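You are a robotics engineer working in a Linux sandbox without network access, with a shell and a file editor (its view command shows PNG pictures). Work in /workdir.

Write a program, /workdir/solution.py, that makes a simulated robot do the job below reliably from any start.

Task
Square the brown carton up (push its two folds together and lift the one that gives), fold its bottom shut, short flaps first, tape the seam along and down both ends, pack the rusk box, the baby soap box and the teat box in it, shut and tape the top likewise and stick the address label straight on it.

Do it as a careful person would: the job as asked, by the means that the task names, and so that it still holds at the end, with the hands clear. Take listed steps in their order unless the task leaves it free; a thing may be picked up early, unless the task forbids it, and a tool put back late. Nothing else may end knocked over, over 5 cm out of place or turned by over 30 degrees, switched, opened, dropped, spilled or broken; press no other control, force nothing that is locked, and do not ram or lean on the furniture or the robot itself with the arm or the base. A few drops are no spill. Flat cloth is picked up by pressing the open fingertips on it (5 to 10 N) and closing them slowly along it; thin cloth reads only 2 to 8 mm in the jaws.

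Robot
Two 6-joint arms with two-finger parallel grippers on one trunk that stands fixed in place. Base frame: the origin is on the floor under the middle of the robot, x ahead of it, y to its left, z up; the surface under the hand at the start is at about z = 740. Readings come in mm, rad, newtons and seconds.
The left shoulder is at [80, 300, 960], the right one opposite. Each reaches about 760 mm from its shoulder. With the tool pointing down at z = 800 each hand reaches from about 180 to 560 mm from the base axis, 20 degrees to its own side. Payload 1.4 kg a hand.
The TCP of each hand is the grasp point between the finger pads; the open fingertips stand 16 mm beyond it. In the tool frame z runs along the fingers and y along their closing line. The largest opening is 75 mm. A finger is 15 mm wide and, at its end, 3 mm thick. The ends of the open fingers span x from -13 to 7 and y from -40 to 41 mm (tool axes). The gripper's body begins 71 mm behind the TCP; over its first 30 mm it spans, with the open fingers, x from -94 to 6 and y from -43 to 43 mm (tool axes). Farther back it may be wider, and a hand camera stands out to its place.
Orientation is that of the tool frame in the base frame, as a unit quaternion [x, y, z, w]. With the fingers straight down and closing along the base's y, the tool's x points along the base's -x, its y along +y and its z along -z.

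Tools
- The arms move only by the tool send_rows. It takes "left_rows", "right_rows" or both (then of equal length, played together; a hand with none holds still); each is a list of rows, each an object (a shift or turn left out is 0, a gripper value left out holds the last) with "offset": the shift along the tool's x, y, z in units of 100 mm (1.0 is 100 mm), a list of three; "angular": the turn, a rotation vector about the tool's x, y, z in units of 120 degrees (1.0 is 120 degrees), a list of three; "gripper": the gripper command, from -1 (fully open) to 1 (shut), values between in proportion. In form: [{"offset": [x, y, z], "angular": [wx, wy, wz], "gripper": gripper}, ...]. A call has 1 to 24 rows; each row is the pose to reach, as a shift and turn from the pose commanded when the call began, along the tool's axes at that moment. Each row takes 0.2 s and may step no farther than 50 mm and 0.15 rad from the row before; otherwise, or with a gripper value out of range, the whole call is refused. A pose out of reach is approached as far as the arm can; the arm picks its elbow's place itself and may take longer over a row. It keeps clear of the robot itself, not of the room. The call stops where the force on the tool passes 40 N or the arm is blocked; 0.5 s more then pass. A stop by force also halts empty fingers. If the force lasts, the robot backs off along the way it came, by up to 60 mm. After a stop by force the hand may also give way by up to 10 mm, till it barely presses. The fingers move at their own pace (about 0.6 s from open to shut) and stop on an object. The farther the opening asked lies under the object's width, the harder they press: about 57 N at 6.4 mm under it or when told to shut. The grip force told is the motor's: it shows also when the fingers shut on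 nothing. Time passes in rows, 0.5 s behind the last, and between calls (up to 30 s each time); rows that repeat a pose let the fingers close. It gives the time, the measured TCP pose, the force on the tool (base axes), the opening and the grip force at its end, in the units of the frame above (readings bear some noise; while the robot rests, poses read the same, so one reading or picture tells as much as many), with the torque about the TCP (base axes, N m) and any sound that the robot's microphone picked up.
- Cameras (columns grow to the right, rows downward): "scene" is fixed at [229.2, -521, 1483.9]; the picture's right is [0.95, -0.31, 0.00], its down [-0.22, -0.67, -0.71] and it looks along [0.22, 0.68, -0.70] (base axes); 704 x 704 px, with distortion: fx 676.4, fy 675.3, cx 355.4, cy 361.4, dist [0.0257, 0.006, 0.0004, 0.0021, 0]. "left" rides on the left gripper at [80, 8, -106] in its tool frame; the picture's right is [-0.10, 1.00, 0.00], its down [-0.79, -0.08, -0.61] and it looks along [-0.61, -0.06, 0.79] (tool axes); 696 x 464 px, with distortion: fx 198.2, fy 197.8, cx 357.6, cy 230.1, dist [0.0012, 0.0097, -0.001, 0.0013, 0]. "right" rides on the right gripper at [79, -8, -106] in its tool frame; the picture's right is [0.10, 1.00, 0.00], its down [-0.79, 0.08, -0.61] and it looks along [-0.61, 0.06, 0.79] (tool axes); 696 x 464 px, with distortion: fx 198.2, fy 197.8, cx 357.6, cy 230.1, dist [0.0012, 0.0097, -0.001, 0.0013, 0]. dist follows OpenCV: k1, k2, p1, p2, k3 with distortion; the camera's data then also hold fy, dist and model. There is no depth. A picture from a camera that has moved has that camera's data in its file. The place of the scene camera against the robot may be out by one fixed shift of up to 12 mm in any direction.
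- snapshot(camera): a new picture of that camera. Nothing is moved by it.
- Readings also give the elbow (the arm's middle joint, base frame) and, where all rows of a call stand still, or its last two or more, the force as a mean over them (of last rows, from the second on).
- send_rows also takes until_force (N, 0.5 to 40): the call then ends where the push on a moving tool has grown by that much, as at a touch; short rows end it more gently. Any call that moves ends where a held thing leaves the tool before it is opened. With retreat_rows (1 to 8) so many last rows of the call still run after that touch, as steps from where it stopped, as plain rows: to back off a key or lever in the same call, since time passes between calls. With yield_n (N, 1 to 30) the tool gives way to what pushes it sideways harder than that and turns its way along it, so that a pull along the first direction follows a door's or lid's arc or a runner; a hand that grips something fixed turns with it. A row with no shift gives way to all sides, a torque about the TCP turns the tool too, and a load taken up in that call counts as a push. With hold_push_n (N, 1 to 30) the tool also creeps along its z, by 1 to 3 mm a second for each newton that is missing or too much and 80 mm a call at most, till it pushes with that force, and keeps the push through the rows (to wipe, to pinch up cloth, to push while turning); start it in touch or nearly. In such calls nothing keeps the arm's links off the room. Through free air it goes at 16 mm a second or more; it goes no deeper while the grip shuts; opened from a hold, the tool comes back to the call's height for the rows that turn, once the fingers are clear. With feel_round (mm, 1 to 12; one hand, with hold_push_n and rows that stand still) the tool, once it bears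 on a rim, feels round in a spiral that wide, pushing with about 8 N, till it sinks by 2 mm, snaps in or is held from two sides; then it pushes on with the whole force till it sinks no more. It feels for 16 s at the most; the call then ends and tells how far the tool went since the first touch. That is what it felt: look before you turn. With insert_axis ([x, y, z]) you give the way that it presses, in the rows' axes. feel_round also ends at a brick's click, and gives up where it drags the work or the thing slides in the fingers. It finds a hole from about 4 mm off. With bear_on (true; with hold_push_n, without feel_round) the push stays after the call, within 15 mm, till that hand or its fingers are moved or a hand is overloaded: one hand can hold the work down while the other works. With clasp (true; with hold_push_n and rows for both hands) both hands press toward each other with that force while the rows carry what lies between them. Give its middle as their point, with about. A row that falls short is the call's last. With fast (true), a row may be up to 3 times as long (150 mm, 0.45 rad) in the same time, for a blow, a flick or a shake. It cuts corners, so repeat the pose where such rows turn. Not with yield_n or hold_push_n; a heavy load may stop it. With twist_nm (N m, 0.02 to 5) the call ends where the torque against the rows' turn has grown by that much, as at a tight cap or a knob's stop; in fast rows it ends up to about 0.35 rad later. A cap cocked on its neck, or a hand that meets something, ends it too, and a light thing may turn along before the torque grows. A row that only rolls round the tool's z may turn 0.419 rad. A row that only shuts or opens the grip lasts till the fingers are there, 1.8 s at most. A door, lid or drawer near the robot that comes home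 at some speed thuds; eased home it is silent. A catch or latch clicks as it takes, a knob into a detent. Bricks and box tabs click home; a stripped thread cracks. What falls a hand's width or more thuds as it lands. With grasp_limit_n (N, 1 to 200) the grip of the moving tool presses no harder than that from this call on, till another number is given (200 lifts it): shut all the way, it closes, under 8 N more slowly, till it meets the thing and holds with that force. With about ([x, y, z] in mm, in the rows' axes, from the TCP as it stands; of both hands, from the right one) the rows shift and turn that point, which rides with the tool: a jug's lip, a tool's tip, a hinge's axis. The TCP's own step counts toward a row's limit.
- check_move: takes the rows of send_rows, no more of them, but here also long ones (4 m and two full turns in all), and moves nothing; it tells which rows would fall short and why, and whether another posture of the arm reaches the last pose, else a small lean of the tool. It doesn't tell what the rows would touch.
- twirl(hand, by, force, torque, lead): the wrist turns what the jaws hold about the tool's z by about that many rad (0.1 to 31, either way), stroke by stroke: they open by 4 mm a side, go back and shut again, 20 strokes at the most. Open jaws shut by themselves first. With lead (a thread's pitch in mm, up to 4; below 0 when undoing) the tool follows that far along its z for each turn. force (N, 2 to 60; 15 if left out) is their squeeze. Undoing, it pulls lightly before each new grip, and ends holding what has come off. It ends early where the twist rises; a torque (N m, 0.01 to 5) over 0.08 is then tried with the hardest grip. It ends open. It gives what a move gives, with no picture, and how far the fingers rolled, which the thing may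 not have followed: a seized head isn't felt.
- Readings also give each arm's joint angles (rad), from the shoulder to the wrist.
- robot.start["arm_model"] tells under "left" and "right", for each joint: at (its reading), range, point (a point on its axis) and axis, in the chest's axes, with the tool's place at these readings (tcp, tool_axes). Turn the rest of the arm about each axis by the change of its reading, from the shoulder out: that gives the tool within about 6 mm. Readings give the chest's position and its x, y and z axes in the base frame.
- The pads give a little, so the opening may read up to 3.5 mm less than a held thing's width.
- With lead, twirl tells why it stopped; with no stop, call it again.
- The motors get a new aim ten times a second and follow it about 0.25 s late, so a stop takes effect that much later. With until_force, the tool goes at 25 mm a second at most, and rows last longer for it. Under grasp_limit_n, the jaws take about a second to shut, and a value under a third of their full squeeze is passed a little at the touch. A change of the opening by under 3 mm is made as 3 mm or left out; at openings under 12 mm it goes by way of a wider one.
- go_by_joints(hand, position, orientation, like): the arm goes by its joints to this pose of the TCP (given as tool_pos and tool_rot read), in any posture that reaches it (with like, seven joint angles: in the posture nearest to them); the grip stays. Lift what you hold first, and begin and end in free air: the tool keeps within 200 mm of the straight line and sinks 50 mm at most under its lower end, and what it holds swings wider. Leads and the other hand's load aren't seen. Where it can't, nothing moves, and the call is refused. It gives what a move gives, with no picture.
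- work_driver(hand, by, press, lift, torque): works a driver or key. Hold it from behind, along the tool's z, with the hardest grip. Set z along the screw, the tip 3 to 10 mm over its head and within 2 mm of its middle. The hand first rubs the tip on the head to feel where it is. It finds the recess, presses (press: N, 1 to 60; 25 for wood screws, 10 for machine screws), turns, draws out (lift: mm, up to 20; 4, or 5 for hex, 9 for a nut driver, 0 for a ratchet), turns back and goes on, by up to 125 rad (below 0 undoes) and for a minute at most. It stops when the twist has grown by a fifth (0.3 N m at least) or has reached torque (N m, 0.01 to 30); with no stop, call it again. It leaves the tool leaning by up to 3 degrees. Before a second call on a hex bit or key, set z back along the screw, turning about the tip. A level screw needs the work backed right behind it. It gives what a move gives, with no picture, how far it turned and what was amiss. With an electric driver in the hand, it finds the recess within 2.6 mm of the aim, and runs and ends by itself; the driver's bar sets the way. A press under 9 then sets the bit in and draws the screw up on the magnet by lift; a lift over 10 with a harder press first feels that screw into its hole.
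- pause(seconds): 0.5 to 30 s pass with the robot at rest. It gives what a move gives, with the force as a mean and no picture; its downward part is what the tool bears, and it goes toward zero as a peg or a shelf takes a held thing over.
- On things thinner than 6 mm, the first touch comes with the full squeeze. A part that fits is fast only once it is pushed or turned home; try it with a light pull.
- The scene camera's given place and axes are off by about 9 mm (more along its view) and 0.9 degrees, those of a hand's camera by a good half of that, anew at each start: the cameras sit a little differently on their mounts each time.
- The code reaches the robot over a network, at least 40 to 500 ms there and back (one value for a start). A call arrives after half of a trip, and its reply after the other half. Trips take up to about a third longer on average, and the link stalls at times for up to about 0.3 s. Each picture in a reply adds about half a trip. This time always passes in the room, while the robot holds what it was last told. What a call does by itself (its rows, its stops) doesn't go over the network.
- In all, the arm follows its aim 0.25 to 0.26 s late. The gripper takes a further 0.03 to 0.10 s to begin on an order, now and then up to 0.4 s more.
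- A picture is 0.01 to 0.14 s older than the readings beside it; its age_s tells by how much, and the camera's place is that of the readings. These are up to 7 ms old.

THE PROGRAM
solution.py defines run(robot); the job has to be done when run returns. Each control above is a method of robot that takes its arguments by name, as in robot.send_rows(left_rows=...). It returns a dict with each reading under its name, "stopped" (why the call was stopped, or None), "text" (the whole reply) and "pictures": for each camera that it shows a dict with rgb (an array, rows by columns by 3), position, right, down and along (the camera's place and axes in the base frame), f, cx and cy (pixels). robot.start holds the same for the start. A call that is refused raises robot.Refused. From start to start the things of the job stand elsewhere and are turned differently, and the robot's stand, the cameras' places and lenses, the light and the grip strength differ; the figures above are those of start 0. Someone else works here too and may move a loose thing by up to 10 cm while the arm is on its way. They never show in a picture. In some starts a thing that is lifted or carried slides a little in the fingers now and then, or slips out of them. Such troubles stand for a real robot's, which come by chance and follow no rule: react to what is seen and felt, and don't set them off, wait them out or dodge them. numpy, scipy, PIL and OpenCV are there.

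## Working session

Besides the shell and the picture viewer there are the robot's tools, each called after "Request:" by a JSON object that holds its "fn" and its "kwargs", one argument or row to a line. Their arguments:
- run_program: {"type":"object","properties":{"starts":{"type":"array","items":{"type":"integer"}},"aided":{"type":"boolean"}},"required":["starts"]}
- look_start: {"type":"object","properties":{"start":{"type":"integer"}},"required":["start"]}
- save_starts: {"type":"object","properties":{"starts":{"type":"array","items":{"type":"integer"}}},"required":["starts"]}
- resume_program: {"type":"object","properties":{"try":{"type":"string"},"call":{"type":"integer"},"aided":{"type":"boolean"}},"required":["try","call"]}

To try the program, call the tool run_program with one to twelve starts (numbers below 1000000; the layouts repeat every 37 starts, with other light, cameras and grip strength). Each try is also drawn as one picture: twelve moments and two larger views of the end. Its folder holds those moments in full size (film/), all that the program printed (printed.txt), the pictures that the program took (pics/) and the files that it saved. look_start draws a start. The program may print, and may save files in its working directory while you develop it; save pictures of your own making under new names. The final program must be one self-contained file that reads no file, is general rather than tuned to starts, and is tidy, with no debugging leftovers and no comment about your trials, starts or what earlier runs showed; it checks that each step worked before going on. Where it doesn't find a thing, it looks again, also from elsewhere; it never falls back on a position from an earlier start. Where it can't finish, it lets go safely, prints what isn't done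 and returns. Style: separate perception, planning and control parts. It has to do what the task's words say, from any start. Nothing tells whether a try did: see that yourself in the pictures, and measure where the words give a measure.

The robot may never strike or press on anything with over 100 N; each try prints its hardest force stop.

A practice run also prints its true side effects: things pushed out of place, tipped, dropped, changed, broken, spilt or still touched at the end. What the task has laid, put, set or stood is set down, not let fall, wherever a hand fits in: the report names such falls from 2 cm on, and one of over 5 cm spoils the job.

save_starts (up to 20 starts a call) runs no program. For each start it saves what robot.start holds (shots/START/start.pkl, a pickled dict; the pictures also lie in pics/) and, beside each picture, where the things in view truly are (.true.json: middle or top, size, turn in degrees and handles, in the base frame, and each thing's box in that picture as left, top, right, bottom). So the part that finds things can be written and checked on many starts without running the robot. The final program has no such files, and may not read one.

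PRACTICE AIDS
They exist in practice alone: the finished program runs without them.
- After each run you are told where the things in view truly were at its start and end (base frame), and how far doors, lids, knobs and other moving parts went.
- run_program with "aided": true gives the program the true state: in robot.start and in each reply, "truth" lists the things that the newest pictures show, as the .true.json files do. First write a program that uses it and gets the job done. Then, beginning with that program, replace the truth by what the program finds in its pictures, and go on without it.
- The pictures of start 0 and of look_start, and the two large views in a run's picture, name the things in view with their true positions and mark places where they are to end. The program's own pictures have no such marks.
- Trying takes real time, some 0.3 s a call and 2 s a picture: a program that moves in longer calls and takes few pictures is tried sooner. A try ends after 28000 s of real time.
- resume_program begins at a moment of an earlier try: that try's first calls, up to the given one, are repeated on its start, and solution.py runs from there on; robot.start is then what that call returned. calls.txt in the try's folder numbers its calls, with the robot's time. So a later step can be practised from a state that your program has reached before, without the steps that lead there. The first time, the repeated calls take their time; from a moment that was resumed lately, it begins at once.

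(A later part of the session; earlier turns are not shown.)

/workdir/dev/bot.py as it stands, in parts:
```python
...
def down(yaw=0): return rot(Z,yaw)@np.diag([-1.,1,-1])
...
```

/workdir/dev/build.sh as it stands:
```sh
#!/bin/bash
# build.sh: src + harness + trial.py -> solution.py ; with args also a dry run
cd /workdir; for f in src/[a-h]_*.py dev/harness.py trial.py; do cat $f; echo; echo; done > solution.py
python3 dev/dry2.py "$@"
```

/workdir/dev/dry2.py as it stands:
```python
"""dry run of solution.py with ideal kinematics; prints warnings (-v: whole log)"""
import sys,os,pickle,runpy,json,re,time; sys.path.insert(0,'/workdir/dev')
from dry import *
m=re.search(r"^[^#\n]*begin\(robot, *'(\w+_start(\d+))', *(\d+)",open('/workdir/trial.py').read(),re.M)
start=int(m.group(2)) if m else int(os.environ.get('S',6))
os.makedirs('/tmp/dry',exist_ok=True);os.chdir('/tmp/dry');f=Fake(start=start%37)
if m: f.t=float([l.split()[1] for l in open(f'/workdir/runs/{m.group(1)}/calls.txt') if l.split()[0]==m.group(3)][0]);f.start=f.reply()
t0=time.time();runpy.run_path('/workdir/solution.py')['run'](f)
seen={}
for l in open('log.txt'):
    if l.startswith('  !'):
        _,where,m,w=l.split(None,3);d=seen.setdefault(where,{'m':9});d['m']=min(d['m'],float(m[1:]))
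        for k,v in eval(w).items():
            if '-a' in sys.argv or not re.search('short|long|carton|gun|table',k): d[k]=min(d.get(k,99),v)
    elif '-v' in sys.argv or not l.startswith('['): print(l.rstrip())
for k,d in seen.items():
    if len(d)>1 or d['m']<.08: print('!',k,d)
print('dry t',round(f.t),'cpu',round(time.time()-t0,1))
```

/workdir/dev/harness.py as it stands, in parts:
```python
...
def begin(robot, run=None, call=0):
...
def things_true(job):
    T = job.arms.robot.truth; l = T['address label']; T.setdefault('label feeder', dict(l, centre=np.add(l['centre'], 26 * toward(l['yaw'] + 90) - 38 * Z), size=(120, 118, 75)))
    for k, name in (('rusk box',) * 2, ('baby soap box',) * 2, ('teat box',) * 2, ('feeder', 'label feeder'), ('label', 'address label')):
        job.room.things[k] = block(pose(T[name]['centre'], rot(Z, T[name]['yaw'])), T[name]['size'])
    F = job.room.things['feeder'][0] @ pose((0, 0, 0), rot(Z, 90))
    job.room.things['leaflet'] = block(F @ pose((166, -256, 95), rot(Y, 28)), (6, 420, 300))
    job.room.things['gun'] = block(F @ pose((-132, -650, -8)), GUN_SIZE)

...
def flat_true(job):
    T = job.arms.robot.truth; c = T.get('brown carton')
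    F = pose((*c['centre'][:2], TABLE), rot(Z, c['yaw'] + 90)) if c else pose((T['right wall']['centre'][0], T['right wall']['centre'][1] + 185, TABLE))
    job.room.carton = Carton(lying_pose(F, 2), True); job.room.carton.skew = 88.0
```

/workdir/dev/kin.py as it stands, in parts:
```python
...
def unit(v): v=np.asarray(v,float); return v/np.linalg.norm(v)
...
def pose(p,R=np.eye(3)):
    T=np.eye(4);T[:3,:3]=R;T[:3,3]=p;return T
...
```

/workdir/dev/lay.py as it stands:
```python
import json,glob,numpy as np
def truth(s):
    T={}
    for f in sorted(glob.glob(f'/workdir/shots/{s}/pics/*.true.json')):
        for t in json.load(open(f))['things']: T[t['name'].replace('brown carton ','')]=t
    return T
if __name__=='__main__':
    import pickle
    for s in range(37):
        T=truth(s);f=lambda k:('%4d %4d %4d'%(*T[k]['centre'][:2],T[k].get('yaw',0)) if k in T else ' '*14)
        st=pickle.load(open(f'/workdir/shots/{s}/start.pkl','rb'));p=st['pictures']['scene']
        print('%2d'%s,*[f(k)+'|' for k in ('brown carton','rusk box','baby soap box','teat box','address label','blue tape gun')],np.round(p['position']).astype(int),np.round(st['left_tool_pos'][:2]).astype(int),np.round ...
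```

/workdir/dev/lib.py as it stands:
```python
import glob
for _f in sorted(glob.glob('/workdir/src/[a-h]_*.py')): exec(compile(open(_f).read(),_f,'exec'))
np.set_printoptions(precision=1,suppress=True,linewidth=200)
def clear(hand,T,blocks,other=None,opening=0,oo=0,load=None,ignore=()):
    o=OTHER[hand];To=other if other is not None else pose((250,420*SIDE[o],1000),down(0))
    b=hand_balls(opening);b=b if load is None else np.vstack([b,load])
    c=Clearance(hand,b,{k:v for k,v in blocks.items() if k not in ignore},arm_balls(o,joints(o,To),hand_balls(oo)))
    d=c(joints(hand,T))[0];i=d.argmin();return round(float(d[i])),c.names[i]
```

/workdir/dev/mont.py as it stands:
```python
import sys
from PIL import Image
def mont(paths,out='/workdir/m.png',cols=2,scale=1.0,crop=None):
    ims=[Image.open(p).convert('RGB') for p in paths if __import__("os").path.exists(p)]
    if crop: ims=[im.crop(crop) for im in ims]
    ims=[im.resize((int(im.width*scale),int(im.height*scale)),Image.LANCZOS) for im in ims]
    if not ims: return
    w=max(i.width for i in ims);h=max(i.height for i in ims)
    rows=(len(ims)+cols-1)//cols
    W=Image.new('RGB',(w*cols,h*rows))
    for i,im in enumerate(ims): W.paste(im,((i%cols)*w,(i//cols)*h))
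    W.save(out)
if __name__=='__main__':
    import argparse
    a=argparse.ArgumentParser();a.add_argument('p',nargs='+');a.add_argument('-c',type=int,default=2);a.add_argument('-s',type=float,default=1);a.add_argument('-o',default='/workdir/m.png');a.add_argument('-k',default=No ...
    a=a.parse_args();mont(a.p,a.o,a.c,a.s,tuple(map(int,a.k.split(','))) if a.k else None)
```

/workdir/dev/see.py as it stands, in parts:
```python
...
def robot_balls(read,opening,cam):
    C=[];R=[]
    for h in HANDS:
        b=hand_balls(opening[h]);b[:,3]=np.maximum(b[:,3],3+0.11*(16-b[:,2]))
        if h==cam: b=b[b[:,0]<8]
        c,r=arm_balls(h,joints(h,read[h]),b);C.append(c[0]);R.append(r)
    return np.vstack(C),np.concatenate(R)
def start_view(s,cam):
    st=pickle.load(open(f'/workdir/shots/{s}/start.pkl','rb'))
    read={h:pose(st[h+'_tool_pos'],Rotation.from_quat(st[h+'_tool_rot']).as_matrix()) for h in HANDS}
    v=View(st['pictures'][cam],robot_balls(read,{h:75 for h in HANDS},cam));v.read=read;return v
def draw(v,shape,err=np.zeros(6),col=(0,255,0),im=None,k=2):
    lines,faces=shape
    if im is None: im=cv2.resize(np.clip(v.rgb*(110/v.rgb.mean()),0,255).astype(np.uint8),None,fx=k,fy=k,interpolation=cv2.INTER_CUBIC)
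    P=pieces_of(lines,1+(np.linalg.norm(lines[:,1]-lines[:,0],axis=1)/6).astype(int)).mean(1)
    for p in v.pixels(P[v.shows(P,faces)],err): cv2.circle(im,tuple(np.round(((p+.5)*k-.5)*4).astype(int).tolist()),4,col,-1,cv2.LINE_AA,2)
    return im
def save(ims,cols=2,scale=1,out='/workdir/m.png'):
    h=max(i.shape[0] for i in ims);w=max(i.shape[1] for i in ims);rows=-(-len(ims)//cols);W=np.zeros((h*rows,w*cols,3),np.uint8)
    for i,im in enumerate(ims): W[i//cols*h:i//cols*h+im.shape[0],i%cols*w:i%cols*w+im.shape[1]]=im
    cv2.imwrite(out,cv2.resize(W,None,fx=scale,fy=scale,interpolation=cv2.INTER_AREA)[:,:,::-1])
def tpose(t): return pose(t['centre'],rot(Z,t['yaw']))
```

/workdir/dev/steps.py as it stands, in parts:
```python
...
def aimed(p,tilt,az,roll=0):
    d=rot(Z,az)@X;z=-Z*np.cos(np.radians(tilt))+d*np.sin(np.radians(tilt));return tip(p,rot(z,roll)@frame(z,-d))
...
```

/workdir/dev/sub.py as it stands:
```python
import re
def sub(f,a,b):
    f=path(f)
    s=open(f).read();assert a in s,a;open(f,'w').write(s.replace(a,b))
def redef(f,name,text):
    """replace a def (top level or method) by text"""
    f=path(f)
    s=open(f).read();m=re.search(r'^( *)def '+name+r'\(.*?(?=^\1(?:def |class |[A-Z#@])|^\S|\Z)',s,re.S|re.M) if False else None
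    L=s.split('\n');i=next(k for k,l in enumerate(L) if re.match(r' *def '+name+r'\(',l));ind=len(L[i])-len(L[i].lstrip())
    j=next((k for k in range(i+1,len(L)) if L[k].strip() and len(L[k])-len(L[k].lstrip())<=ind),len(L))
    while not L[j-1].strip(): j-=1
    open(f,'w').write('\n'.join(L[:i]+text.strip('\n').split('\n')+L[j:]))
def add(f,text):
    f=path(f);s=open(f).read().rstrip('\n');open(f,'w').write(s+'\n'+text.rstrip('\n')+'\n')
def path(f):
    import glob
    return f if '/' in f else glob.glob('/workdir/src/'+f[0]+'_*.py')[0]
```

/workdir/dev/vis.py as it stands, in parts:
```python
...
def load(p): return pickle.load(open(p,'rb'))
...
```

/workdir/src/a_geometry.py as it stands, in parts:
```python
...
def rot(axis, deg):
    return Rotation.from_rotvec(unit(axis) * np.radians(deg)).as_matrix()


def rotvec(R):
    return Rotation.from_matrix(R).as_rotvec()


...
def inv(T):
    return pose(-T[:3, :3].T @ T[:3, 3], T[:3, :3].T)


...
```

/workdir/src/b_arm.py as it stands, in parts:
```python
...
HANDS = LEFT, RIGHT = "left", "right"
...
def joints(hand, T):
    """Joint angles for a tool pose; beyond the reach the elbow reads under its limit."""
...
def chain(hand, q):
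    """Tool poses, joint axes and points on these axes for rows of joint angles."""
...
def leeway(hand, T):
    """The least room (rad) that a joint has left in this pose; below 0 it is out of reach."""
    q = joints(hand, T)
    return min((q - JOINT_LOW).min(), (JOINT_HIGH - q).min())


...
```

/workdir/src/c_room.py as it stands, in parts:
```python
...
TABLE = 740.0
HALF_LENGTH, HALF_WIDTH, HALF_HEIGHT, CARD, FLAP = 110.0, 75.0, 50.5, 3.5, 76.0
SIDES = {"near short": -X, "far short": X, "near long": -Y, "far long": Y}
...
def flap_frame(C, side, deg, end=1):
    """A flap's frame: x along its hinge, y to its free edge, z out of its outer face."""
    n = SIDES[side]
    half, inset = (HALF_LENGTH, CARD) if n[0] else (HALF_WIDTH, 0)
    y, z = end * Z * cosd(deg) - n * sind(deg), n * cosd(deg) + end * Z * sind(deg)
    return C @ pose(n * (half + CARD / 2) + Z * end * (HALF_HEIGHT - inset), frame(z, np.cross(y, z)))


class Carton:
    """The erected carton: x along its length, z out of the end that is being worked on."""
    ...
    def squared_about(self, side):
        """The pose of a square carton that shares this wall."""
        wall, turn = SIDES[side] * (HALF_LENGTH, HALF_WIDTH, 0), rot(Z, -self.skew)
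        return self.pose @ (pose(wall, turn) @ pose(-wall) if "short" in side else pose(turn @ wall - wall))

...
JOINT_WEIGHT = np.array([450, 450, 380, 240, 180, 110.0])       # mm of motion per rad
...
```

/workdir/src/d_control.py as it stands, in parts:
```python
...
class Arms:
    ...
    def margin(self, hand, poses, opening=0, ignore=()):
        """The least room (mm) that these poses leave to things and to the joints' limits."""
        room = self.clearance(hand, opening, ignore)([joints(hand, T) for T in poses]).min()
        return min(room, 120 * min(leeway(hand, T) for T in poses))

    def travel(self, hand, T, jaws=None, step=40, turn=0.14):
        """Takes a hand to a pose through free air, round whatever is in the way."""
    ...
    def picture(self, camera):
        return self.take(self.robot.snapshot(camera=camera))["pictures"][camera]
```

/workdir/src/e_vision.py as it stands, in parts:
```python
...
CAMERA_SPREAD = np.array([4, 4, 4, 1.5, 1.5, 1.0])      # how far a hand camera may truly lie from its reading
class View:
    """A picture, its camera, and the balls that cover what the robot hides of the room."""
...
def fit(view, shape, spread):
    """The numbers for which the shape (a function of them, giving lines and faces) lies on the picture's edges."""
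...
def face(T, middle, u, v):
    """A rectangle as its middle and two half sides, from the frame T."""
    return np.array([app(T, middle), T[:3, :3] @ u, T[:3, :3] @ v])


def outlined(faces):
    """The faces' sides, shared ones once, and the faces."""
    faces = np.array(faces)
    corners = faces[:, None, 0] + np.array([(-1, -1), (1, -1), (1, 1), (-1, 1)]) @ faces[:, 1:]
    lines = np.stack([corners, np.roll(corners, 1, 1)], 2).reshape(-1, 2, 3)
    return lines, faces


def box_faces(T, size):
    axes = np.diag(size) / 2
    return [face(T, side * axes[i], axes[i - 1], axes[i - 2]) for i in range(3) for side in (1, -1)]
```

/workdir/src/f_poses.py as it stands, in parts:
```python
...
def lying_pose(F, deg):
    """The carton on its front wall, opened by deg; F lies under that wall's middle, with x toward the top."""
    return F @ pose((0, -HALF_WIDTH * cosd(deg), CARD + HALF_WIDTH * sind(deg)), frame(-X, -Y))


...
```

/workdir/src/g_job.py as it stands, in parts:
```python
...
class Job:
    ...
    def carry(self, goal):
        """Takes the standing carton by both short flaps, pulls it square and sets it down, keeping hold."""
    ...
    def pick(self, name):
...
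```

```bash
cd /workdir; cat >> dev/see.py <<'E'
def pkl_view(f,cam=None):
    p=pickle.load(open(f,'rb'));cam=cam or min(HANDS,key=lambda h:np.linalg.norm(p['read'][h][:3,3]-p['position']))
    v=View(p,robot_balls(p['read'],p['opening'],cam));v.read=p['read'];v.hand=cam;v.truth=p['truth'];v.opening=p['opening'];return v
def start_shape(s):
    T=truth(s);c=T['brown carton'];F=pose((*c['centre'][:2],TABLE),rot(Z,c['yaw']+90))
    faces=[face(F,(0,-76,9),X*126.5,Y*187-Z*2.5)]
    for k in ('rusk box','baby soap box','teat box','label feeder'):
        if k in T: faces+=box_faces(tpose(T[k]),T[k]['size'])
    faces.append(face(tpose(T['address label']),(0,0,0),X*38,Y*57))
    return outlined(faces)
E
cat > /tmp/a.py <<'E'
import sys; sys.path.insert(0,'/workdir/dev')
from see import *
import lib
lib.CAMERA_SPREAD[:]=[10,10,10,3,3,3]
D={}
for s in (11,9,35):
    sh=start_shape(s)
    for h in HANDS:
        for i in range(16):
            v=pkl_view(f'runs/077_start{s}/{h}{i}.pkl',h);st,q=fit(v,lambda p:sh,[]);T=v.read[h]
            Ct=pose(v.camera[:3,3]+st[:3],Rotation.from_rotvec(np.radians(st[3:])).as_matrix()@v.camera[:3,:3]);E=inv(T)@Ct@inv(v.camera)@T
            D.setdefault((s,h),[]).append((T,v.camera,st,q))
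            if s==9 and h==RIGHT or s==11 and h==LEFT: print(s,h[0],i,np.degrees(joints(h,T)).round().astype(int),E[:3,3],np.degrees(rotvec(E[:3,:3])),round(q,2))
pickle.dump(D,open('/tmp/D.pkl','wb'))
for (s,h),L in D.items():
    L=[l for l in L if l[3]>.5];A=[];b=[]
    for T,C,st,q in L:
        _,ax,pt=chain(h,joints(h,T));M=np.zeros((6,12))
        M[:3,:6]=np.cross(ax,C[:3,3]-pt).T*np.pi/180;M[3:,:6]=ax.T;M[:3,6:9]=T[:3,:3];M[3:,9:]=T[:3,:3];A.append(M);b.append(st)
    w=np.tile([1,1,1,5,5,5],len(L));A=np.vstack(A);b=np.concatenate(b);o=[]
    for cols in (range(6,12),range(12)):
        B=A[:,list(cols)];x=np.linalg.solve((B.T*w*w)@B+.05*np.eye(B.shape[1]),(B.T*w*w)@b);r=(b-B@x).reshape(-1,6);o+=[np.sqrt((r[:,:3]**2).mean()).round(1),np.sqrt((r[:,3:]**2).mean()).round(2)]
    print(s,h[0],len(L),*o,x)
E
python3 /tmp/a.py
```

```text
11 l 0 [ 13   8 112  30  55 -42] [ 1.   3.  -4.9] [-2.   0.   0.1] 0.53
11 l 1 [  9  20 114  15  49   9] [ 2.9  0.9 -2.3] [-1.3 -1.   0.2] 0.51
11 l 2 [ 27  15 124  -2  66 -31] [-0.3  2.3 -0.9] [-1.3 -0.3 -0.1] 0.49
11 l 3 [ 27  18 113  19  63 -92] [-0.3  5.9 -5.8] [-0.9  1.5 -0.2] 0.63
11 l 4 [ 42   2 128  11  87 -76] [-2.1  5.5 -7.1] [-1.5  0.9 -0.4] 0.61
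11 l 5 [ 43  -6 142  -5  97   3] [ -2.7   0.2 -11.5] [-1.2 -0.5 -0.9] 0.54
11 l 6 [24 32 86 38 77 50] [ 3.7  2.2 -2.6] [ 0.1 -1.7 -0.1] 0.6
11 l 7 [ 40  32  74  51  87 -39] [ 0.5 14.8 -4.8] [ 0.1  0.6 -0.8] 0.55
11 l 8 [ 38  35  76  48  81 -61] [-4.7  8.4 -6.4] [-0.8  1.4 -0.6] 0.55
11 l 9 [ 43  34  73  55  89 -68] [-4.1  5.1 -5.9] [-1.6  1.  -0.2] 0.55
11 l 10 [ 61  30  76  57 124  39] [-1.3  2.  -4.3] [-0.2 -1.3 -1.6] 0.48
11 l 11 [ 56  48  58  61 126  50] [ 2.5 -0.3 -7.2] [ 0.2 -1.8 -1.3] 0.53
11 l 12 [ 57  54  46  68 124  24] [ 1.   0.7 -6.6] [-0.8 -0.8 -2.3] 0.46
11 l 13 [ 69  62  46  70 141  13] [-0.5  3.6 -8.3] [-0.7 -1.3 -1.1] 0.49
11 l 14 [ 42  40  60  67 105  88] [ 3.4  2.7 -0.8] [ 1.  -1.5 -1. ] 0.63
11 l 15 [ 36  46  57  69  99 107] [ 4.1  7.1 -4.8] [ 2.3 -0.5 -0.2] 0.63
9 r 0 [ 12  12 108  33  70  24] [-2.8 -8.5 -0.3] [3.2 3.  1.3] 0.58
9 r 1 [ 21   3 122  21  71 -49] [13.  -4.4  3.2] [-2.6  2.8  1.6] 0.54
9 r 2 [  16   -1  142    3   61 -107] [9.7 8.5 3.4] [-4.2 -1.1  1.9] 0.56
9 r 3 [ 24 -21 146  11  76 -73] [14.4  5.1  6.6] [-3.9  1.6  1.1] 0.52
9 r 4 [ 33 -16 158 -11 101  70] [12.7  1.1  6.8] [ 4.3  3.2 -2.3] 0.32
9 r 5 [ 36   9 130  -2 106  39] [ -2.2 -19.6   5.7] [ 4.4  2.4 -1.9] 0.53
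9 r 6 [ 50   7 135   0 127  57] [ 2.4 -0.6  6.7] [ 0.8  2.9 -4.7] 0.3
9 r 7 [ 51  23 113  13 118 -29] [ 7.8 -4.9  6.2] [ 0.5  5.2 -2.5] 0.49
9 r 8 [ 46  25  91  43 106 -33] [ 6.5 -6.   6.2] [-0.3  4.4 -1.9] 0.52
9 r 9 [ 48  32  78  55 107 -44] [ 6.9 -3.2  0.1] [-0.9  5.2 -1.2] 0.48
9 r 10 [ 32  34  78  56  81 -80] [11.3 -0.8 -6.6] [-4.5  2.1  0.2] 0.56
9 r 11 [  34   36   61   76   87 -102] [11.3  4.7 -4. ] [-5.  -0.3 -0.4] 0.57
9 r 12 [ 43  46  61  60 115  26] [ -6.  -19.    3.6] [ 3.5  3.3 -2.9] 0.56
9 r 13 [ 37  47  56  66 107  40] [ -5.1 -18.1   1.4] [ 4.5  2.4 -2. ] 0.49
9 r 14 [ 45  17  96  45 114  52] [-10.4 -15.3   5.6] [ 4.8  1.  -3. ] 0.51
9 r 15 [ 38  19 102  37  90 -75] [12.9  0.3 -0.6] [-4.3  2.1 -1. ] 0.54
11 l 12 4.5 1.0 3.2 0.45 [ 0.9 -0.5  1.2 -1.8  1.8 -1.5  0.6  0.5 -6.5  0.2  0.2 -2.8]
11 r 13 4.5 1.88 4.1 0.41 [-0.3  2.7 -3.7  4.9  1.7 -2.4  4.7  1.1  0.6 -0.3 -0.1 -1.4]
9 l 14 2.8 1.65 2.0 0.41 [-0.1  1.3 -2.3  3.4  2.  -1.7 -3.5  0.2  1.9  0.1  0.3 -0.3]
9 r 11 6.9 2.58 4.8 0.43 [-1.2  2.8 -4.2  6.4  1.  -1.8 -1.3 -0.9  1.5  0.1 -0.8  0.2]
35 l 13 3.8 2.09 2.8 0.25 [-0.2  1.7 -2.6  4.2  2.3  0.8  0.8 -0.  -2.1  0.9 -0.1  2.2]
35 r 12 6.7 2.56 6.1 0.58 [-1.1  3.7 -4.4  7.3  1.7 -2.5  3.3 -0.7  9.6 -0.5  0.1 -0.6]
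```

```bash
cd /workdir; python3 - <<'E'
import sys; sys.path.insert(0,'/workdir/dev')
from see import *
T=truth(11)
for k,t in T.items():
    if 'size' in t: print(k,t['size'],t.get('handles',''),end='; ')
import glob,os
print([f[5:-4] for f in sorted(glob.glob('runs/0[0-7]*/*.pkl')) if os.path.getsize(f)<1.2e6 and os.path.getsize(f)>9e5 and '077' not in f and int(f[5:8])>35])
E
```

```text
brown carton [220.0, 101.0, 4.0] ; rusk box [125.0, 55.0, 40.0] ; inside [208.0, 138.0] ; baby soap box [85.0, 55.0, 32.0] ; teat box [90.0, 48.0, 40.0] ; address label [76.0, 114.0, 0.0] ; label feeder [120.0, 118.0, 75.0] ; ['037_start6/l0', '037_start6/r0', '038_start6/l0', '039_start6/l0', '039_start6/l1', '039_start6/l2', '039_start6/l3', '040_start6/l0', '040_start6/l1', '052_start6/l', '056_start6/l', '057_start6/far', '057_start6/near', '058_start6/near', '059_start6/near', '060_start6/r', '061_start6/l', '062_start6/l', '064_start6/l', '064_start6/r', '068_start6/baby', '068_start6/packed', '068_start6/rusk', '068_start6/slid', '068_start6/teat', '069_start6/baby', '069_start6/packed', '069_start6/rusk', '069_start6/teat', '070_start6/a_right', '070_start6/b_right', '070_start6/before_left', '070_start6/before_right', '070_start6/c_left', '070_start6/c_right', '070_start6/shut_left', '070_start6/top', '071_start6/above_right', '071_start6/back1_left', '071_start6/back2_left', '071_start6/done_left', '071_start6/done_right', '071_start6/open_left', '071_start6/rub_right', '071_start6/z7_right', '076_start11/endL', '076_start11/lyingL', '076_start11/lyingR']
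```

```bash
cd /workdir; python3 dev/mont.py runs/060_start6/r.png runs/070_start6/{before_left,shut_left,a_right}.png runs/069_start6/packed.png runs/071_start6/done_right.png -c 2 -s 1
```

```text
(no output)
```

View /workdir/m.png

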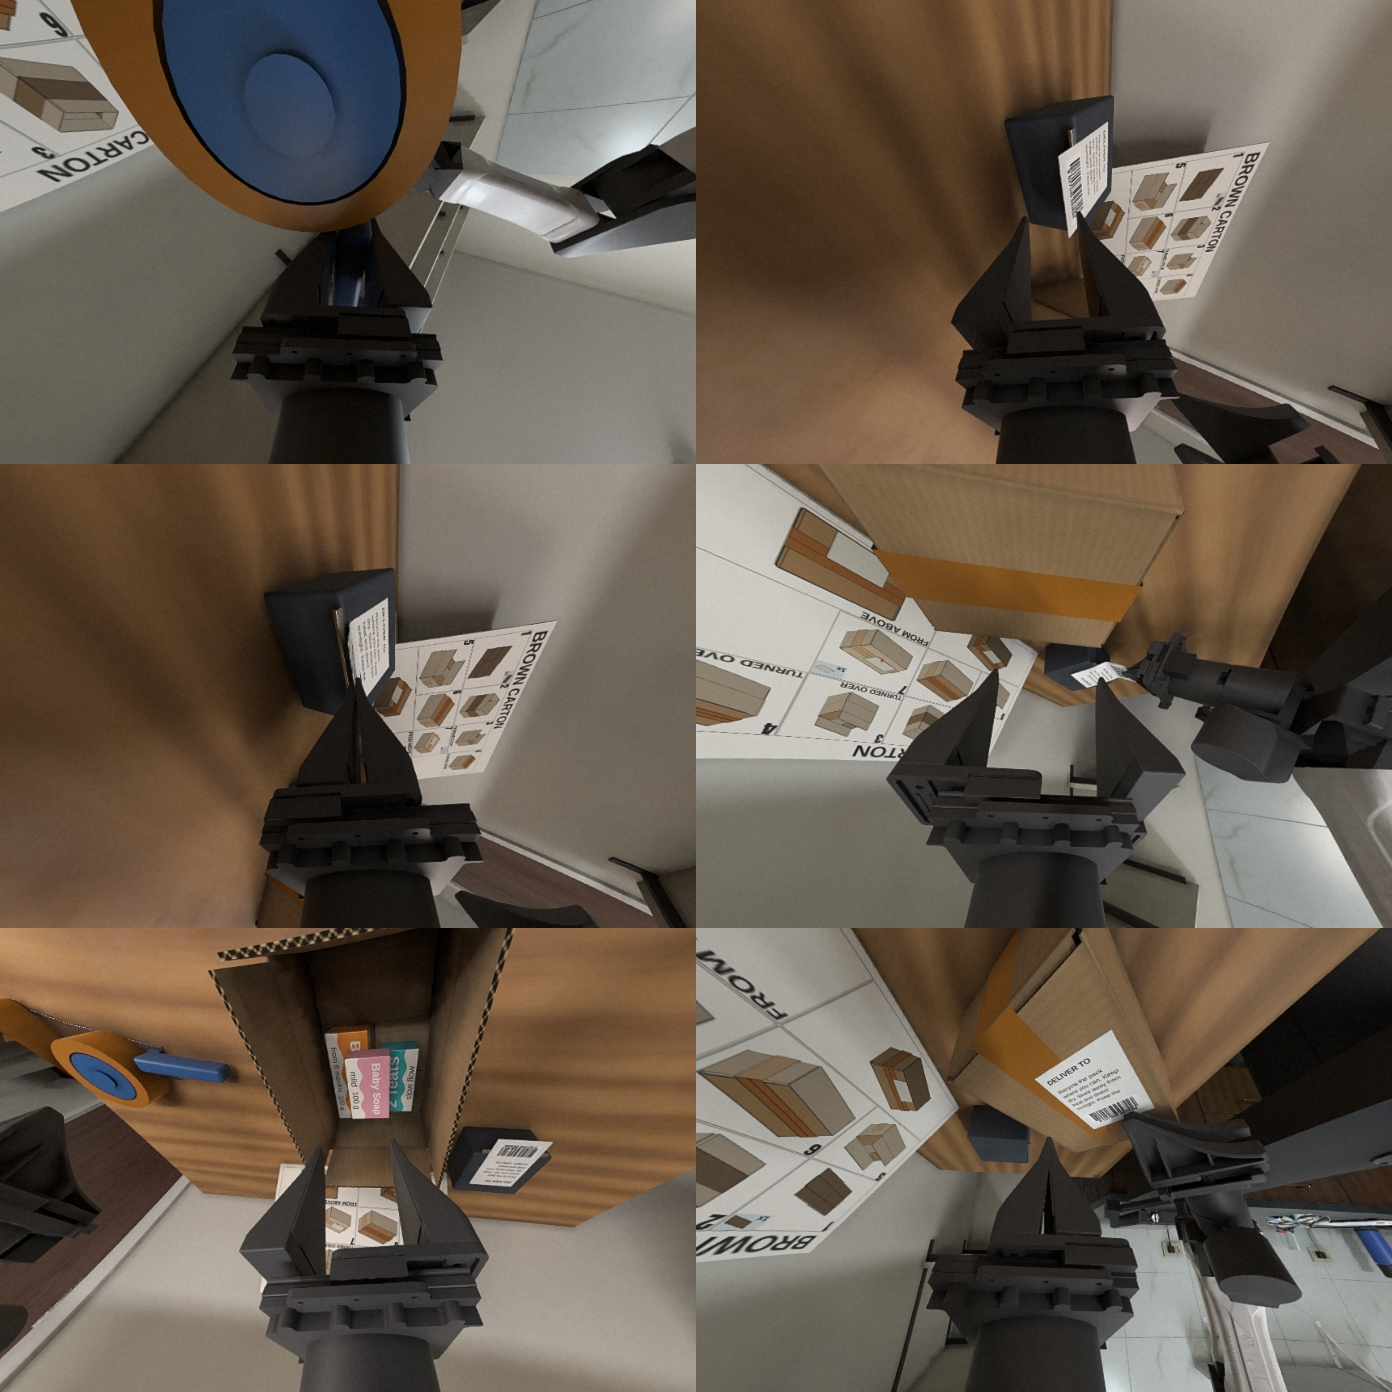

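```bash
cd /workdir; python3 - <<'E'
import sys; sys.path.insert(0,'/workdir/dev')
from sub import *
add('e','''

def carton_faces(carton):
    faces = []
    for side, n in SIDES.items():
        C = carton.squared_about(side)
        distance, half = (HALF_LENGTH, HALF_WIDTH) if n[0] else (HALF_WIDTH, HALF_LENGTH)
        faces += [face(C, n * (distance + skin), np.cross(Z, n) * half, Z * HALF_HEIGHT) for skin in (0, CARD)]
        for F in flap_frame(C, side, carton.flaps[side]), flap_frame(C, side, 0 if carton.other_end_open else 90, -1):
            faces += [face(F, (0, FLAP / 2, skin), X * (half - 4 * abs(n[0])), Y * FLAP / 2) for skin in (-CARD / 2, CARD / 2)]
    return faces
''')
sub('/workdir/dev/see.py',"faces=[face(F,(0,-76,9),X*126.5,Y*187-Z*2.5)]","k=Carton(lying_pose(F,2),True);k.skew=88;faces=carton_faces(k)")
sub('/workdir/dev/see.py',"'teat box','label feeder')","'teat box')")
E
cat > /tmp/a.py <<'E'
import sys; sys.path.insert(0,'/workdir/dev')
from see import *
import lib
lib.CAMERA_SPREAD[:]=[10,10,10,3,3,3]
D={};ims=[]
for s in (11,9,35):
    sh=start_shape(s)
    for h in HANDS:
        for i in range(16):
            v=pkl_view(f'runs/077_start{s}/{h}{i}.pkl',h);t0=time.time();st,q=fit(v,lambda p:sh,[]);T=v.read[h]
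            D.setdefault((s,h),[]).append((T,v.camera,st,q))
            if s==35 and i in (3,8): ims.append(draw(v,sh,st)[:560,100:1300])
pickle.dump(D,open('/tmp/D.pkl','wb'));print(time.time()-t0);save(ims,2,.75)
E
cat > /tmp/b.py <<'E'
import sys; sys.path.insert(0,'/workdir/dev')
from see import *
D=pickle.load(open('/tmp/D.pkl','rb'))
for (s,h),L in D.items():
    m=np.median([l[3] for l in L]);L=[l for l in L if l[3]>.8*m];o=[]
    for mode in 'full','tip0','tip+world':
        A=[];b=[]
        for T,C,st,q in L:
            _,ax,pt=chain(h,joints(h,T));M=np.zeros((6,15))
            M[:3,:6]=np.cross(ax,C[:3,3]-(pt if mode=='full' else T[:3,3])).T*np.pi/180;M[3:,:6]=ax.T;M[:3,6:9]=T[:3,:3];M[3:,9:12]=T[:3,:3]
            if mode=='tip+world': M[:3,12:]=np.eye(3)
            A.append(M);b.append(st)
        w0=np.tile([.5,.5,.5,3,3,3],len(L));A=np.vstack(A);b=np.concatenate(b);w=w0
        for it in range(6):
            x=np.linalg.solve((A.T*w*w)@A+np.diag(1/np.array([4]*9+[.5]*3+[4]*3)**2),(A.T*w*w)@b);r=b-A@x;w=w0/np.sqrt(1+(r*w0/1.5)**2)
        r=r.reshape(-1,6);print(s,h[0],len(L),mode,(1.48*np.median(abs(r[:,:3]))).round(1),(1.48*np.median(abs(r[:,3:]))).round(2),x)
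E
python3 /tmp/a.py; python3 /tmp/b.py
```

```text
0.14234519004821777
11 l 16 full 2.0 0.24 [ 0.9 -0.8  1.4 -1.9  1.8  1.2  0.1  3.8 -3.4 -0.2  0.3 -0.1  0.   0.   0. ]
11 l 16 tip0 2.6 0.24 [ 0.5 -0.4 -0.4 -0.4  1.8  0.9 -0.1  2.1 -3.7 -0.   0.2 -0.1  0.   0.   0. ]
11 l 16 tip+world 1.8 0.24 [ 0.5 -0.4 -0.4 -0.4  1.7  0.9  0.1  3.6 -4.  -0.1  0.2 -0.1 -1.3 -2.6 -0.3]
11 r 14 full 2.5 0.2 [-0.5  2.  -2.6  4.5  1.2 -3.9  0.9  2.5  4.  -0.   0.2 -0.1  0.   0.   0. ]
11 r 14 tip0 4.3 0.18 [ 0.3  1.3  1.3  1.3  1.4 -3.3 10.1  2.4  5.6  0.1  0.1 -0.1  0.   0.   0. ]
11 r 14 tip+world 2.6 0.18 [ 0.3  1.3  1.3  1.3  1.5 -3.3  3.8  3.   5.6  0.1  0.1 -0.1  2.2 -7.9 -1.7]
9 l 16 full 2.5 0.17 [ 0.2  1.6 -2.4  3.4  2.3 -1.  -5.1  1.9  0.6  0.3  0.5 -0.1  0.   0.   0. ]
9 l 16 tip0 4.3 0.24 [ 0.7  0.9  0.9  0.9  2.3 -0.7 -1.3  5.8  2.4  0.   0.5 -0.1  0.   0.   0. ]
9 l 16 tip+world 2.2 0.23 [ 0.7  0.9  0.9  0.9  2.4 -0.7 -3.8  3.1  2.1  0.1  0.5 -0.1  1.4  5.4 -2. ]
9 r 14 full 2.6 0.27 [-1.   2.4 -3.4  5.9  0.7 -1.5 -3.6 -2.6  2.2  0.4 -0.4  0.1  0.   0.   0. ]
9 r 14 tip0 7.6 0.28 [-0.2  1.6  1.6  1.6  1.  -0.8  6.4 -0.8  4.5  0.6 -0.4 -0.   0.   0.   0. ]
9 r 14 tip+world 3.2 0.27 [ -0.2   1.6   1.6   1.6   1.   -0.8  -2.6  -2.7   5.2   0.5  -0.4   0.1   0.2 -13.   -1.9]
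35 l 16 full 3.6 0.27 [ 0.1  1.3 -2.3  4.3  2.5 -0.9  0.9 -4.5  0.   0.6  0.1  0.2  0.   0.   0. ]
35 l 16 tip0 6.3 0.2 [ 0.6  1.1  1.1  1.1  2.4 -0.7  3.1 -0.7 -2.3  0.4  0.2  0.   0.   0.   0. ]
35 l 16 tip+world 3.4 0.2 [ 0.6  1.1  1.1  1.1  2.5 -0.6  1.2 -5.2  0.6  0.5  0.2  0.1  2.5  8.6 -0. ]
35 r 13 full 4.1 0.44 [-1.   4.2 -4.1  6.4  1.6 -3.1  2.8 -2.3  6.5 -0.4  0.   0.   0.   0.   0. ]
35 r 13 tip0 6.3 0.34 [ 0.3  2.1  2.1  2.1  2.  -1.9 17.8 -5.8 10.5 -0.4  0.2  0.   0.   0.   0. ]
35 r 13 tip+world 2.5 0.34 [  0.3   2.1   2.1   2.1   2.1  -1.9   6.   -2.    7.   -0.4   0.1   0.    6.2 -12.5  -6.8]
```

View /workdir/m.png

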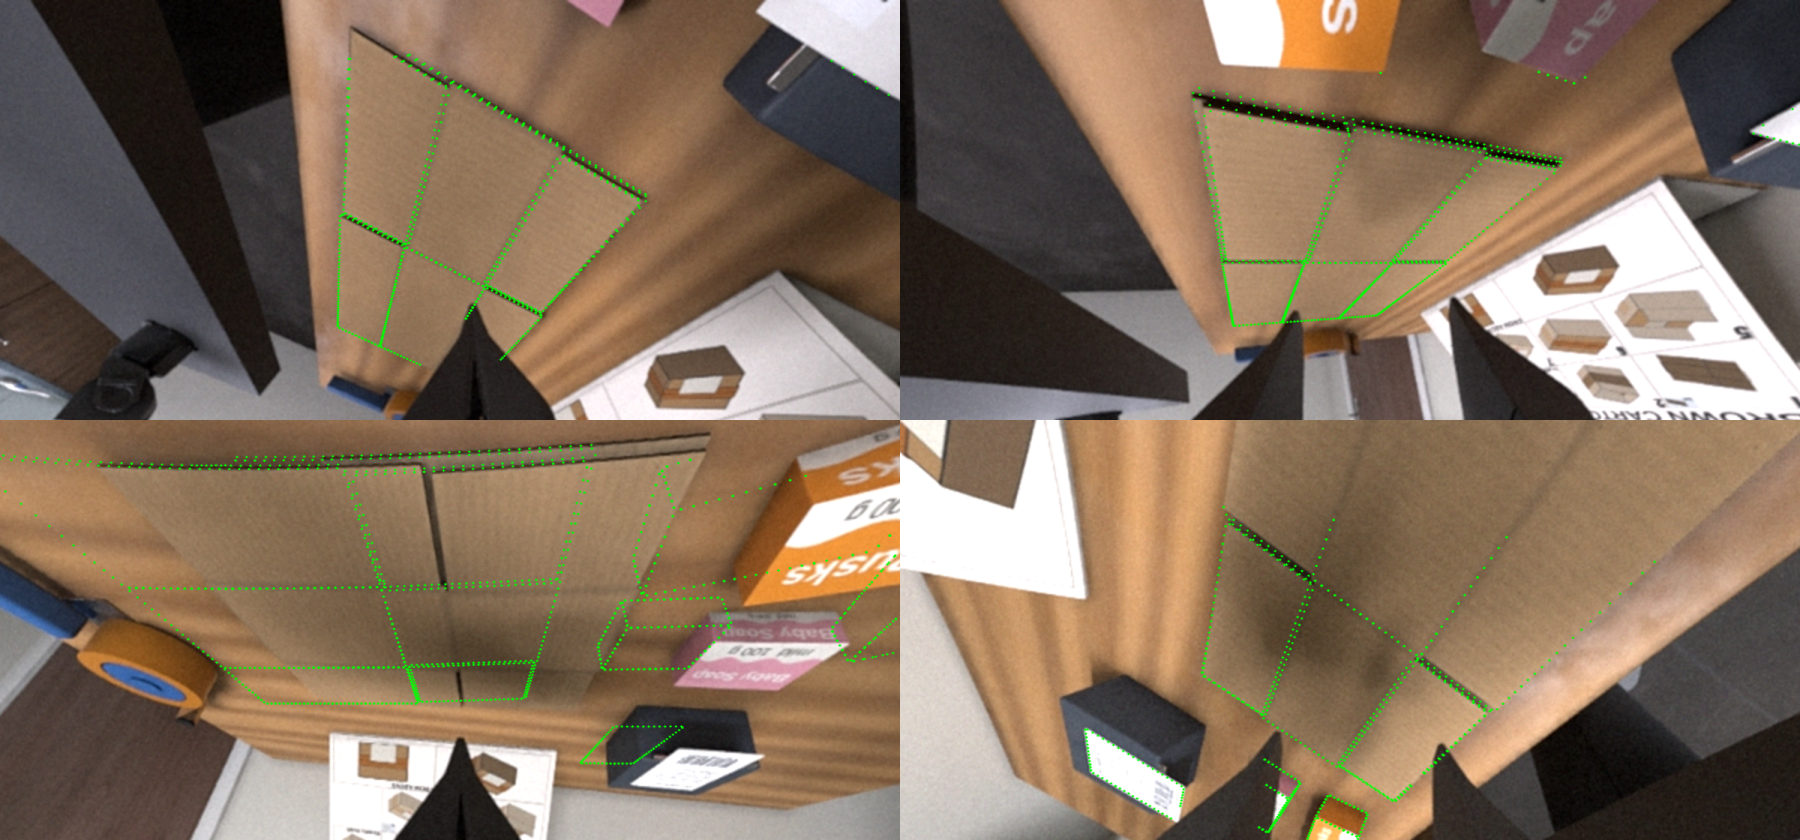

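```bash
cd /workdir; cat > trial.py <<'E'
def trial(robot):
    job = begin(robot); arms = job.arms; things_true(job); flat_true(job)
    rng = np.random.default_rng(1); hand = LEFT
    arms.travel(RIGHT, pose((300, -430, 960), down(0)))
    job.pick('baby soap box'); arms.picture(LEFT); P = []; out = []
    while len(P) < 70:
        T = pose((rng.uniform(300, 560), rng.uniform(-120, 330), rng.uniform(800, 1000)), aimed(rng.uniform(0, 75), rng.uniform(-130, 40), rng.uniform(-120, 120)))
        if leeway(hand, T) > .15 and arms.margin(hand, [T]) > 25: P.append(T)
    for i in range(len(P)):
        q = joints(hand, arms.aim[hand]); T = P.pop(int(np.argmin([np.linalg.norm((joints(hand, T) - q) * JOINT_WEIGHT) for T in P])))
        arms.travel(hand, T); out.append((arms.read[hand], arms.robot.last['left_joint angles'], arms.robot.now.get('baby soap box')))
    pickle.dump(out, open('carry.pkl', 'wb'))
E
S=35 dev/build.sh
```

```text
dry t 167 cpu 3.3
```

Request:
{"fn": "run_program", "kwargs": {
  "starts": [35],
  "aided": true
}}

```text
start 35: the program ran to its end; ended at 161 s after 77 calls; force stops 0; side effects: baby soap is still touched; picture: runs/078_start35/film.png
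truly, at the start (base frame, mm): brown carton middle [386.0, 5.0, 742.0], turned -90.0 degrees; rusk box middle [287.0, 225.0, 760.0], turned -79.0 degrees; brown carton inside top [341.0, 5.0, 818.0], turned -90.0 degrees; baby soap box middle [391.0, 220.0, 756.0], turned -90.0 degrees; teat box middle [354.0, 395.0, 760.0], turned 25.0 degrees; address label middle [520.0, 240.0, 815.0], turned -90.0 degrees; brown carton front bottom flap middle [297.0, 5.0, 742.0], turned to 0.0 degrees (shut 90.0, open 0.0); brown carton left bottom flap middle [301.0, 40.0, 748.0], turned to 0.0 degrees (shut 90.0, open 0.0); brown carton back bottom flap middle [297.0, -145.0, 751.0], turned to 0.0 degrees (shut 90.0, open 0.0); brown carton left wall middle [386.0, 40.0, 748.0], turned to 2.0 degrees (shut 90.0, open 0.0); brown carton back wall middle [386.0, -145.0, 751.0], turned to 178.0 degrees (shut 90.0, open 0.0); brown carton right bottom flap middle [301.0, -180.0, 744.0], turned to -0.0 degrees (shut 90.0, open 0.0); brown carton right wall middle [386.0, -180.0, 744.0], turned to 2.0 degrees (shut 90.0, open 0.0); brown carton left top flap middle [471.0, 40.0, 748.0], turned to 0.0 degrees (shut 90.0, open 0.0); brown carton front top flap middle [475.0, 5.0, 742.0], turned to 0.0 degrees (shut 90.0, open 0.0); brown carton back top flap middle [475.0, -145.0, 751.0], turned to 0.0 degrees (shut 90.0, open 0.0)
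truly, at the end (base frame, mm): rusk box middle [287.0, 225.0, 760.0], turned -79.0 degrees; brown carton inside top [341.0, 5.0, 818.0], turned -90.0 degrees; baby soap box middle [385.0, -92.0, 905.0], turned -132.0 degrees; teat box middle [354.0, 395.0, 760.0], turned 25.0 degrees; address label middle [520.0, 240.0, 815.0], turned -90.0 degrees; brown carton back wall middle [386.0, -145.0, 751.0], turned to 178.0 degrees (shut 90.0, open 0.0); brown carton back top flap middle [475.0, -145.0, 751.0], turned to 0.0 degrees (shut 90.0, open 0.0); brown carton right wall middle [386.0, -180.0, 744.0], turned to 2.0 degrees (shut 90.0, open 0.0); brown carton left wall middle [386.0, 40.0, 748.0], turned to 2.0 degrees (shut 90.0, open 0.0); brown carton back bottom flap middle [297.0, -145.0, 751.0], turned to 0.0 degrees (shut 90.0, open 0.0); brown carton front top flap middle [475.0, 5.0, 742.0], turned to 0.0 degrees (shut 90.0, open 0.0); brown carton front bottom flap middle [297.0, 5.0, 742.0], turned to 0.0 degrees (shut 90.0, open 0.0); brown carton left top flap middle [471.0, 40.0, 748.0], turned to 0.0 degrees (shut 90.0, open 0.0); brown carton right bottom flap middle [301.0, -180.0, 744.0], turned to -0.0 degrees (shut 90.0, open 0.0); brown carton left bottom flap middle [301.0, 40.0, 748.0], turned to 0.0 degrees (shut 90.0, open 0.0); blue tape gun middle [405.0, -435.0, 769.0], turned 0.0 degrees
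truly, parts that move: brown carton front bottom flap turns from 90 (shut) to 0 (open) degrees: 0 at the start, 0 to 0 on the way, 0 at the end; brown carton left bottom flap turns from 90 (shut) to 0 (open) degrees: 0 at the start, 0 to 0 on the way, 0 at the end; brown carton back bottom flap turns from 90 (shut) to 0 (open) degrees: 0 at the start, 0 to 0 on the way, 0 at the end; brown carton left wall turns from 90 (shut) to 0 (open) degrees: 2 at the start, 2 to 2 on the way, 2 at the end; brown carton back wall turns from 90 (shut) to 0 (open) degrees: 178 at the start, 178 to 178 on the way, 178 at the end; brown carton right bottom flap turns from 90 (shut) to 0 (open) degrees: -0 at the start, -0 to -0 on the way, -0 at the end; brown carton right wall turns from 90 (shut) to 0 (open) degrees: 2 at the start, 2 to 2 on the way, 2 at the end; brown carton left top flap turns from 90 (shut) to 0 (open) degrees: 0 at the start, 0 to 0 on the way, 0 at the end
```

```bash
cd /workdir; cat > /tmp/c.py <<'E'
import sys; sys.path.insert(0,'/workdir/dev')
from see import *
L=[l for l in pickle.load(open('runs/078_start35/carry.pkl','rb')) if l[2]];h=LEFT;print(len(L))
Q=np.array([joints(h,T) for T,_,_ in L]);J=np.delete(np.array([l[1] for l in L]),2,1);print('joint read - ik',np.degrees(J-Q).mean(0),np.degrees(J-Q).std(0))
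cols={k:[] for k in ('tool','joint','world','link','gain','back','tipjoint')};b=[];prev=Q[0]
for (T,jr,t),q in zip(L,Q):
    _,ax,pt=chain(h,q);p=np.array(t['centre']);b.append(p-T[:3,3]);Jp=np.cross(ax,p-pt).T*np.pi/180
    cols['tool'].append(T[:3,:3]);cols['joint'].append(Jp);cols['world'].append(np.eye(3));cols['link'].append(unit(np.diff(pt[1:5],axis=0)).T);cols['gain'].append(Jp*(q-Q.mean(0)));cols['back'].append(Jp*np.sign(q-prev));prev=q
    cols['tipjoint'].append(np.cross(ax,p-T[:3,3]).T*np.pi/180)
b=np.concatenate(b)
for use in ('tool','tool world','tool joint','tool joint world','tool joint link','tool joint gain','tool joint back','tool joint world link gain back'):
    A=np.hstack([np.vstack(cols[k]) for k in use.split()]);R=np.eye(A.shape[1])*.02;R[:3,:3]=0;x=np.linalg.solve(A.T@A+R,A.T@b);print(use,(b-A@x).reshape(-1,3).std(0),x)
E
python3 /tmp/c.py
```

```text
70
joint read - ik [-0. -0.  0.  0.  0.  0.] [0.  0.1 0.1 0.1 0.1 0.1]
tool [3.8 4.4 5.4] [-17.7   3.1  20.2]
tool world [3.3 3.9 4.7] [-19.6   0.4  14.2   3.4   3.7  -8. ]
tool joint [1.7 3.5 2.6] [-21.   -0.4  17.5   0.2   1.5  -1.8   3.    2.1  -1.5]
tool joint world [1.2 1.1 1.1] [-21.3   0.3  12.8   0.6   0.6  -0.5   3.6   2.1  -0.   11.9  -2.1  -1.7]
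tool joint link [1.6 3.4 1.9] [-20.5  -2.2  18.5   0.1   1.3  -1.5   3.4   2.   -5.    1.    4.4  -2.9]
tool joint gain [1.4 1.6 1.6] [-21.2   1.5  12.9   0.3   2.8  -2.8   3.1   2.3   3.7  -1.5  -1.3  -0.1  -0.1   0.1  -0.7]
tool joint back [1.6 3.2 2.5] [-21.2  -1.   17.5   0.1   1.5  -1.8   3.    2.1  -2.9  -0.2  -0.2   0.   -0.1  -0.3  -0.4]
tool joint world link gain back [0.8 0.9 0.9] [-21.3   0.1  13.2   0.6   1.6  -1.7   3.6   2.2  -0.3  16.2  -4.5  -5.6  -4.2  -6.   -6.5   0.7   0.7   1.2   1.2  -0.1  -0.   -0.1  -0.1   0.   -0.   -0.1  -0.1]
```

```bash
cd /workdir; cat > /tmp/b.py <<'E'
import sys; sys.path.insert(0,'/workdir/dev')
from see import *
D=pickle.load(open('/tmp/D.pkl','rb'))
for (s,h),L in D.items():
    m=np.median([l[3] for l in L]);L=[l for l in L if l[3]>.8*m];T0=start_view(s,h).read[h];_,ax,pt=chain(h,joints(h,T0));J0=np.cross(ax,T0[:3,3]-pt).T*np.pi/180
    for sw in (.01,8):
        A=[];b=[]
        for T,C,st,q in L:
            _,ax,pt=chain(h,joints(h,T));M=np.zeros((6,15))
            M[:3,:6]=np.cross(ax,C[:3,3]-pt).T*np.pi/180-J0;M[3:,:6]=ax.T;M[:3,6:9]=T[:3,:3];M[3:,9:12]=T[:3,:3];M[:3,12:]=np.eye(3)
            A.append(M);b.append(st)
        w0=np.tile([.7,.7,.7,4,4,4],len(L));A=np.vstack(A);b=np.concatenate(b);w=w0
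        for it in range(6):
            x=np.linalg.solve((A.T*w*w)@A+np.diag(1/np.array([1.5]*3+[4]*6+[.5]*3+[sw]*3)**2),(A.T*w*w)@b);r=b-A@x;w=w0/np.sqrt(1+(r*w0/1.5)**2)
        r=r.reshape(-1,6);print(s,h[0],len(L),(1.48*np.median(abs(r[:,:3]))).round(1),(1.48*np.median(abs(r[:,3:]))).round(2),x)
T0=start_view(35,LEFT).read[LEFT];_,ax,pt=chain(LEFT,joints(LEFT,T0));print(np.cross(ax,T0[:3,3]-pt).T*np.pi/180@[.6,.6,-.5,3.6,2.1,0])
E
python3 /tmp/b.py
```

```text
11 l 16 1.2 0.23 [ 0.5  0.2  0.8 -2.2  1.6  1.2  0.6  5.  -1.  -0.2  0.2  0.2  0.   0.   0. ]
11 l 16 1.3 0.23 [ 0.5  0.4  0.5 -2.1  1.6  0.9  0.5  3.6 -0.2 -0.1  0.3 -0.1  0.3  1.7  0.9]
11 r 14 4.5 0.23 [-0.8  2.2 -1.7  3.3  0.8 -3.4  9.3  0.6  0.5 -0.   0.3 -0.9  0.  -0.  -0. ]
11 r 14 1.5 0.16 [  0.2  -0.1   1.1   2.9   1.3  -3.2   0.5   5.2   1.2   0.1   0.1  -0.3   4.8 -14.9  -1.6]
9 l 16 2.7 0.25 [ 0.1  0.3  0.7  1.8  2.1 -0.2 -3.   7.4 -2.6  0.2  0.4  0.8  0.   0.  -0. ]
9 l 16 1.5 0.23 [ 0.8  0.4 -0.4  2.7  2.4 -0.5 -5.   2.5 -2.   0.1  0.5 -0.1  1.3  6.8 -0.1]
9 r 14 5.6 0.26 [-0.6 -0.1  0.3  4.7  0.7 -0.3  5.1 -2.1 -3.9  0.6 -0.4 -0.7  0.  -0.   0. ]
9 r 14 1.5 0.26 [ -0.2  -1.1   1.5   4.7   1.   -0.7  -4.6  -1.4  -0.9   0.6  -0.4  -0.    2.1 -14.9   0.6]
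35 l 16 2.3 0.21 [ 0.7 -0.1  1.7  1.8  2.4  0.3  1.  -0.7 -6.9  0.4  0.2  1.  -0.   0.  -0. ]
35 l 16 1.0 0.19 [ 0.7  0.2  0.3  2.7  2.5 -0.4 -0.2 -4.7 -6.   0.4  0.2  0.2  0.1  4.7  0.5]
35 r 13 5.8 0.41 [-0.1  2.1  2.6  1.8  1.7 -1.8 17.4 -5.3  6.2 -0.3  0.1 -0.4  0.  -0.  -0. ]
35 r 13 2.2 0.33 [  0.3   0.7  -0.    5.8   2.   -1.8   0.1   1.6  -0.3  -0.4   0.1  -0.1   8.8 -18.9  -9.9]
[-12.    5.7   1.7]
```

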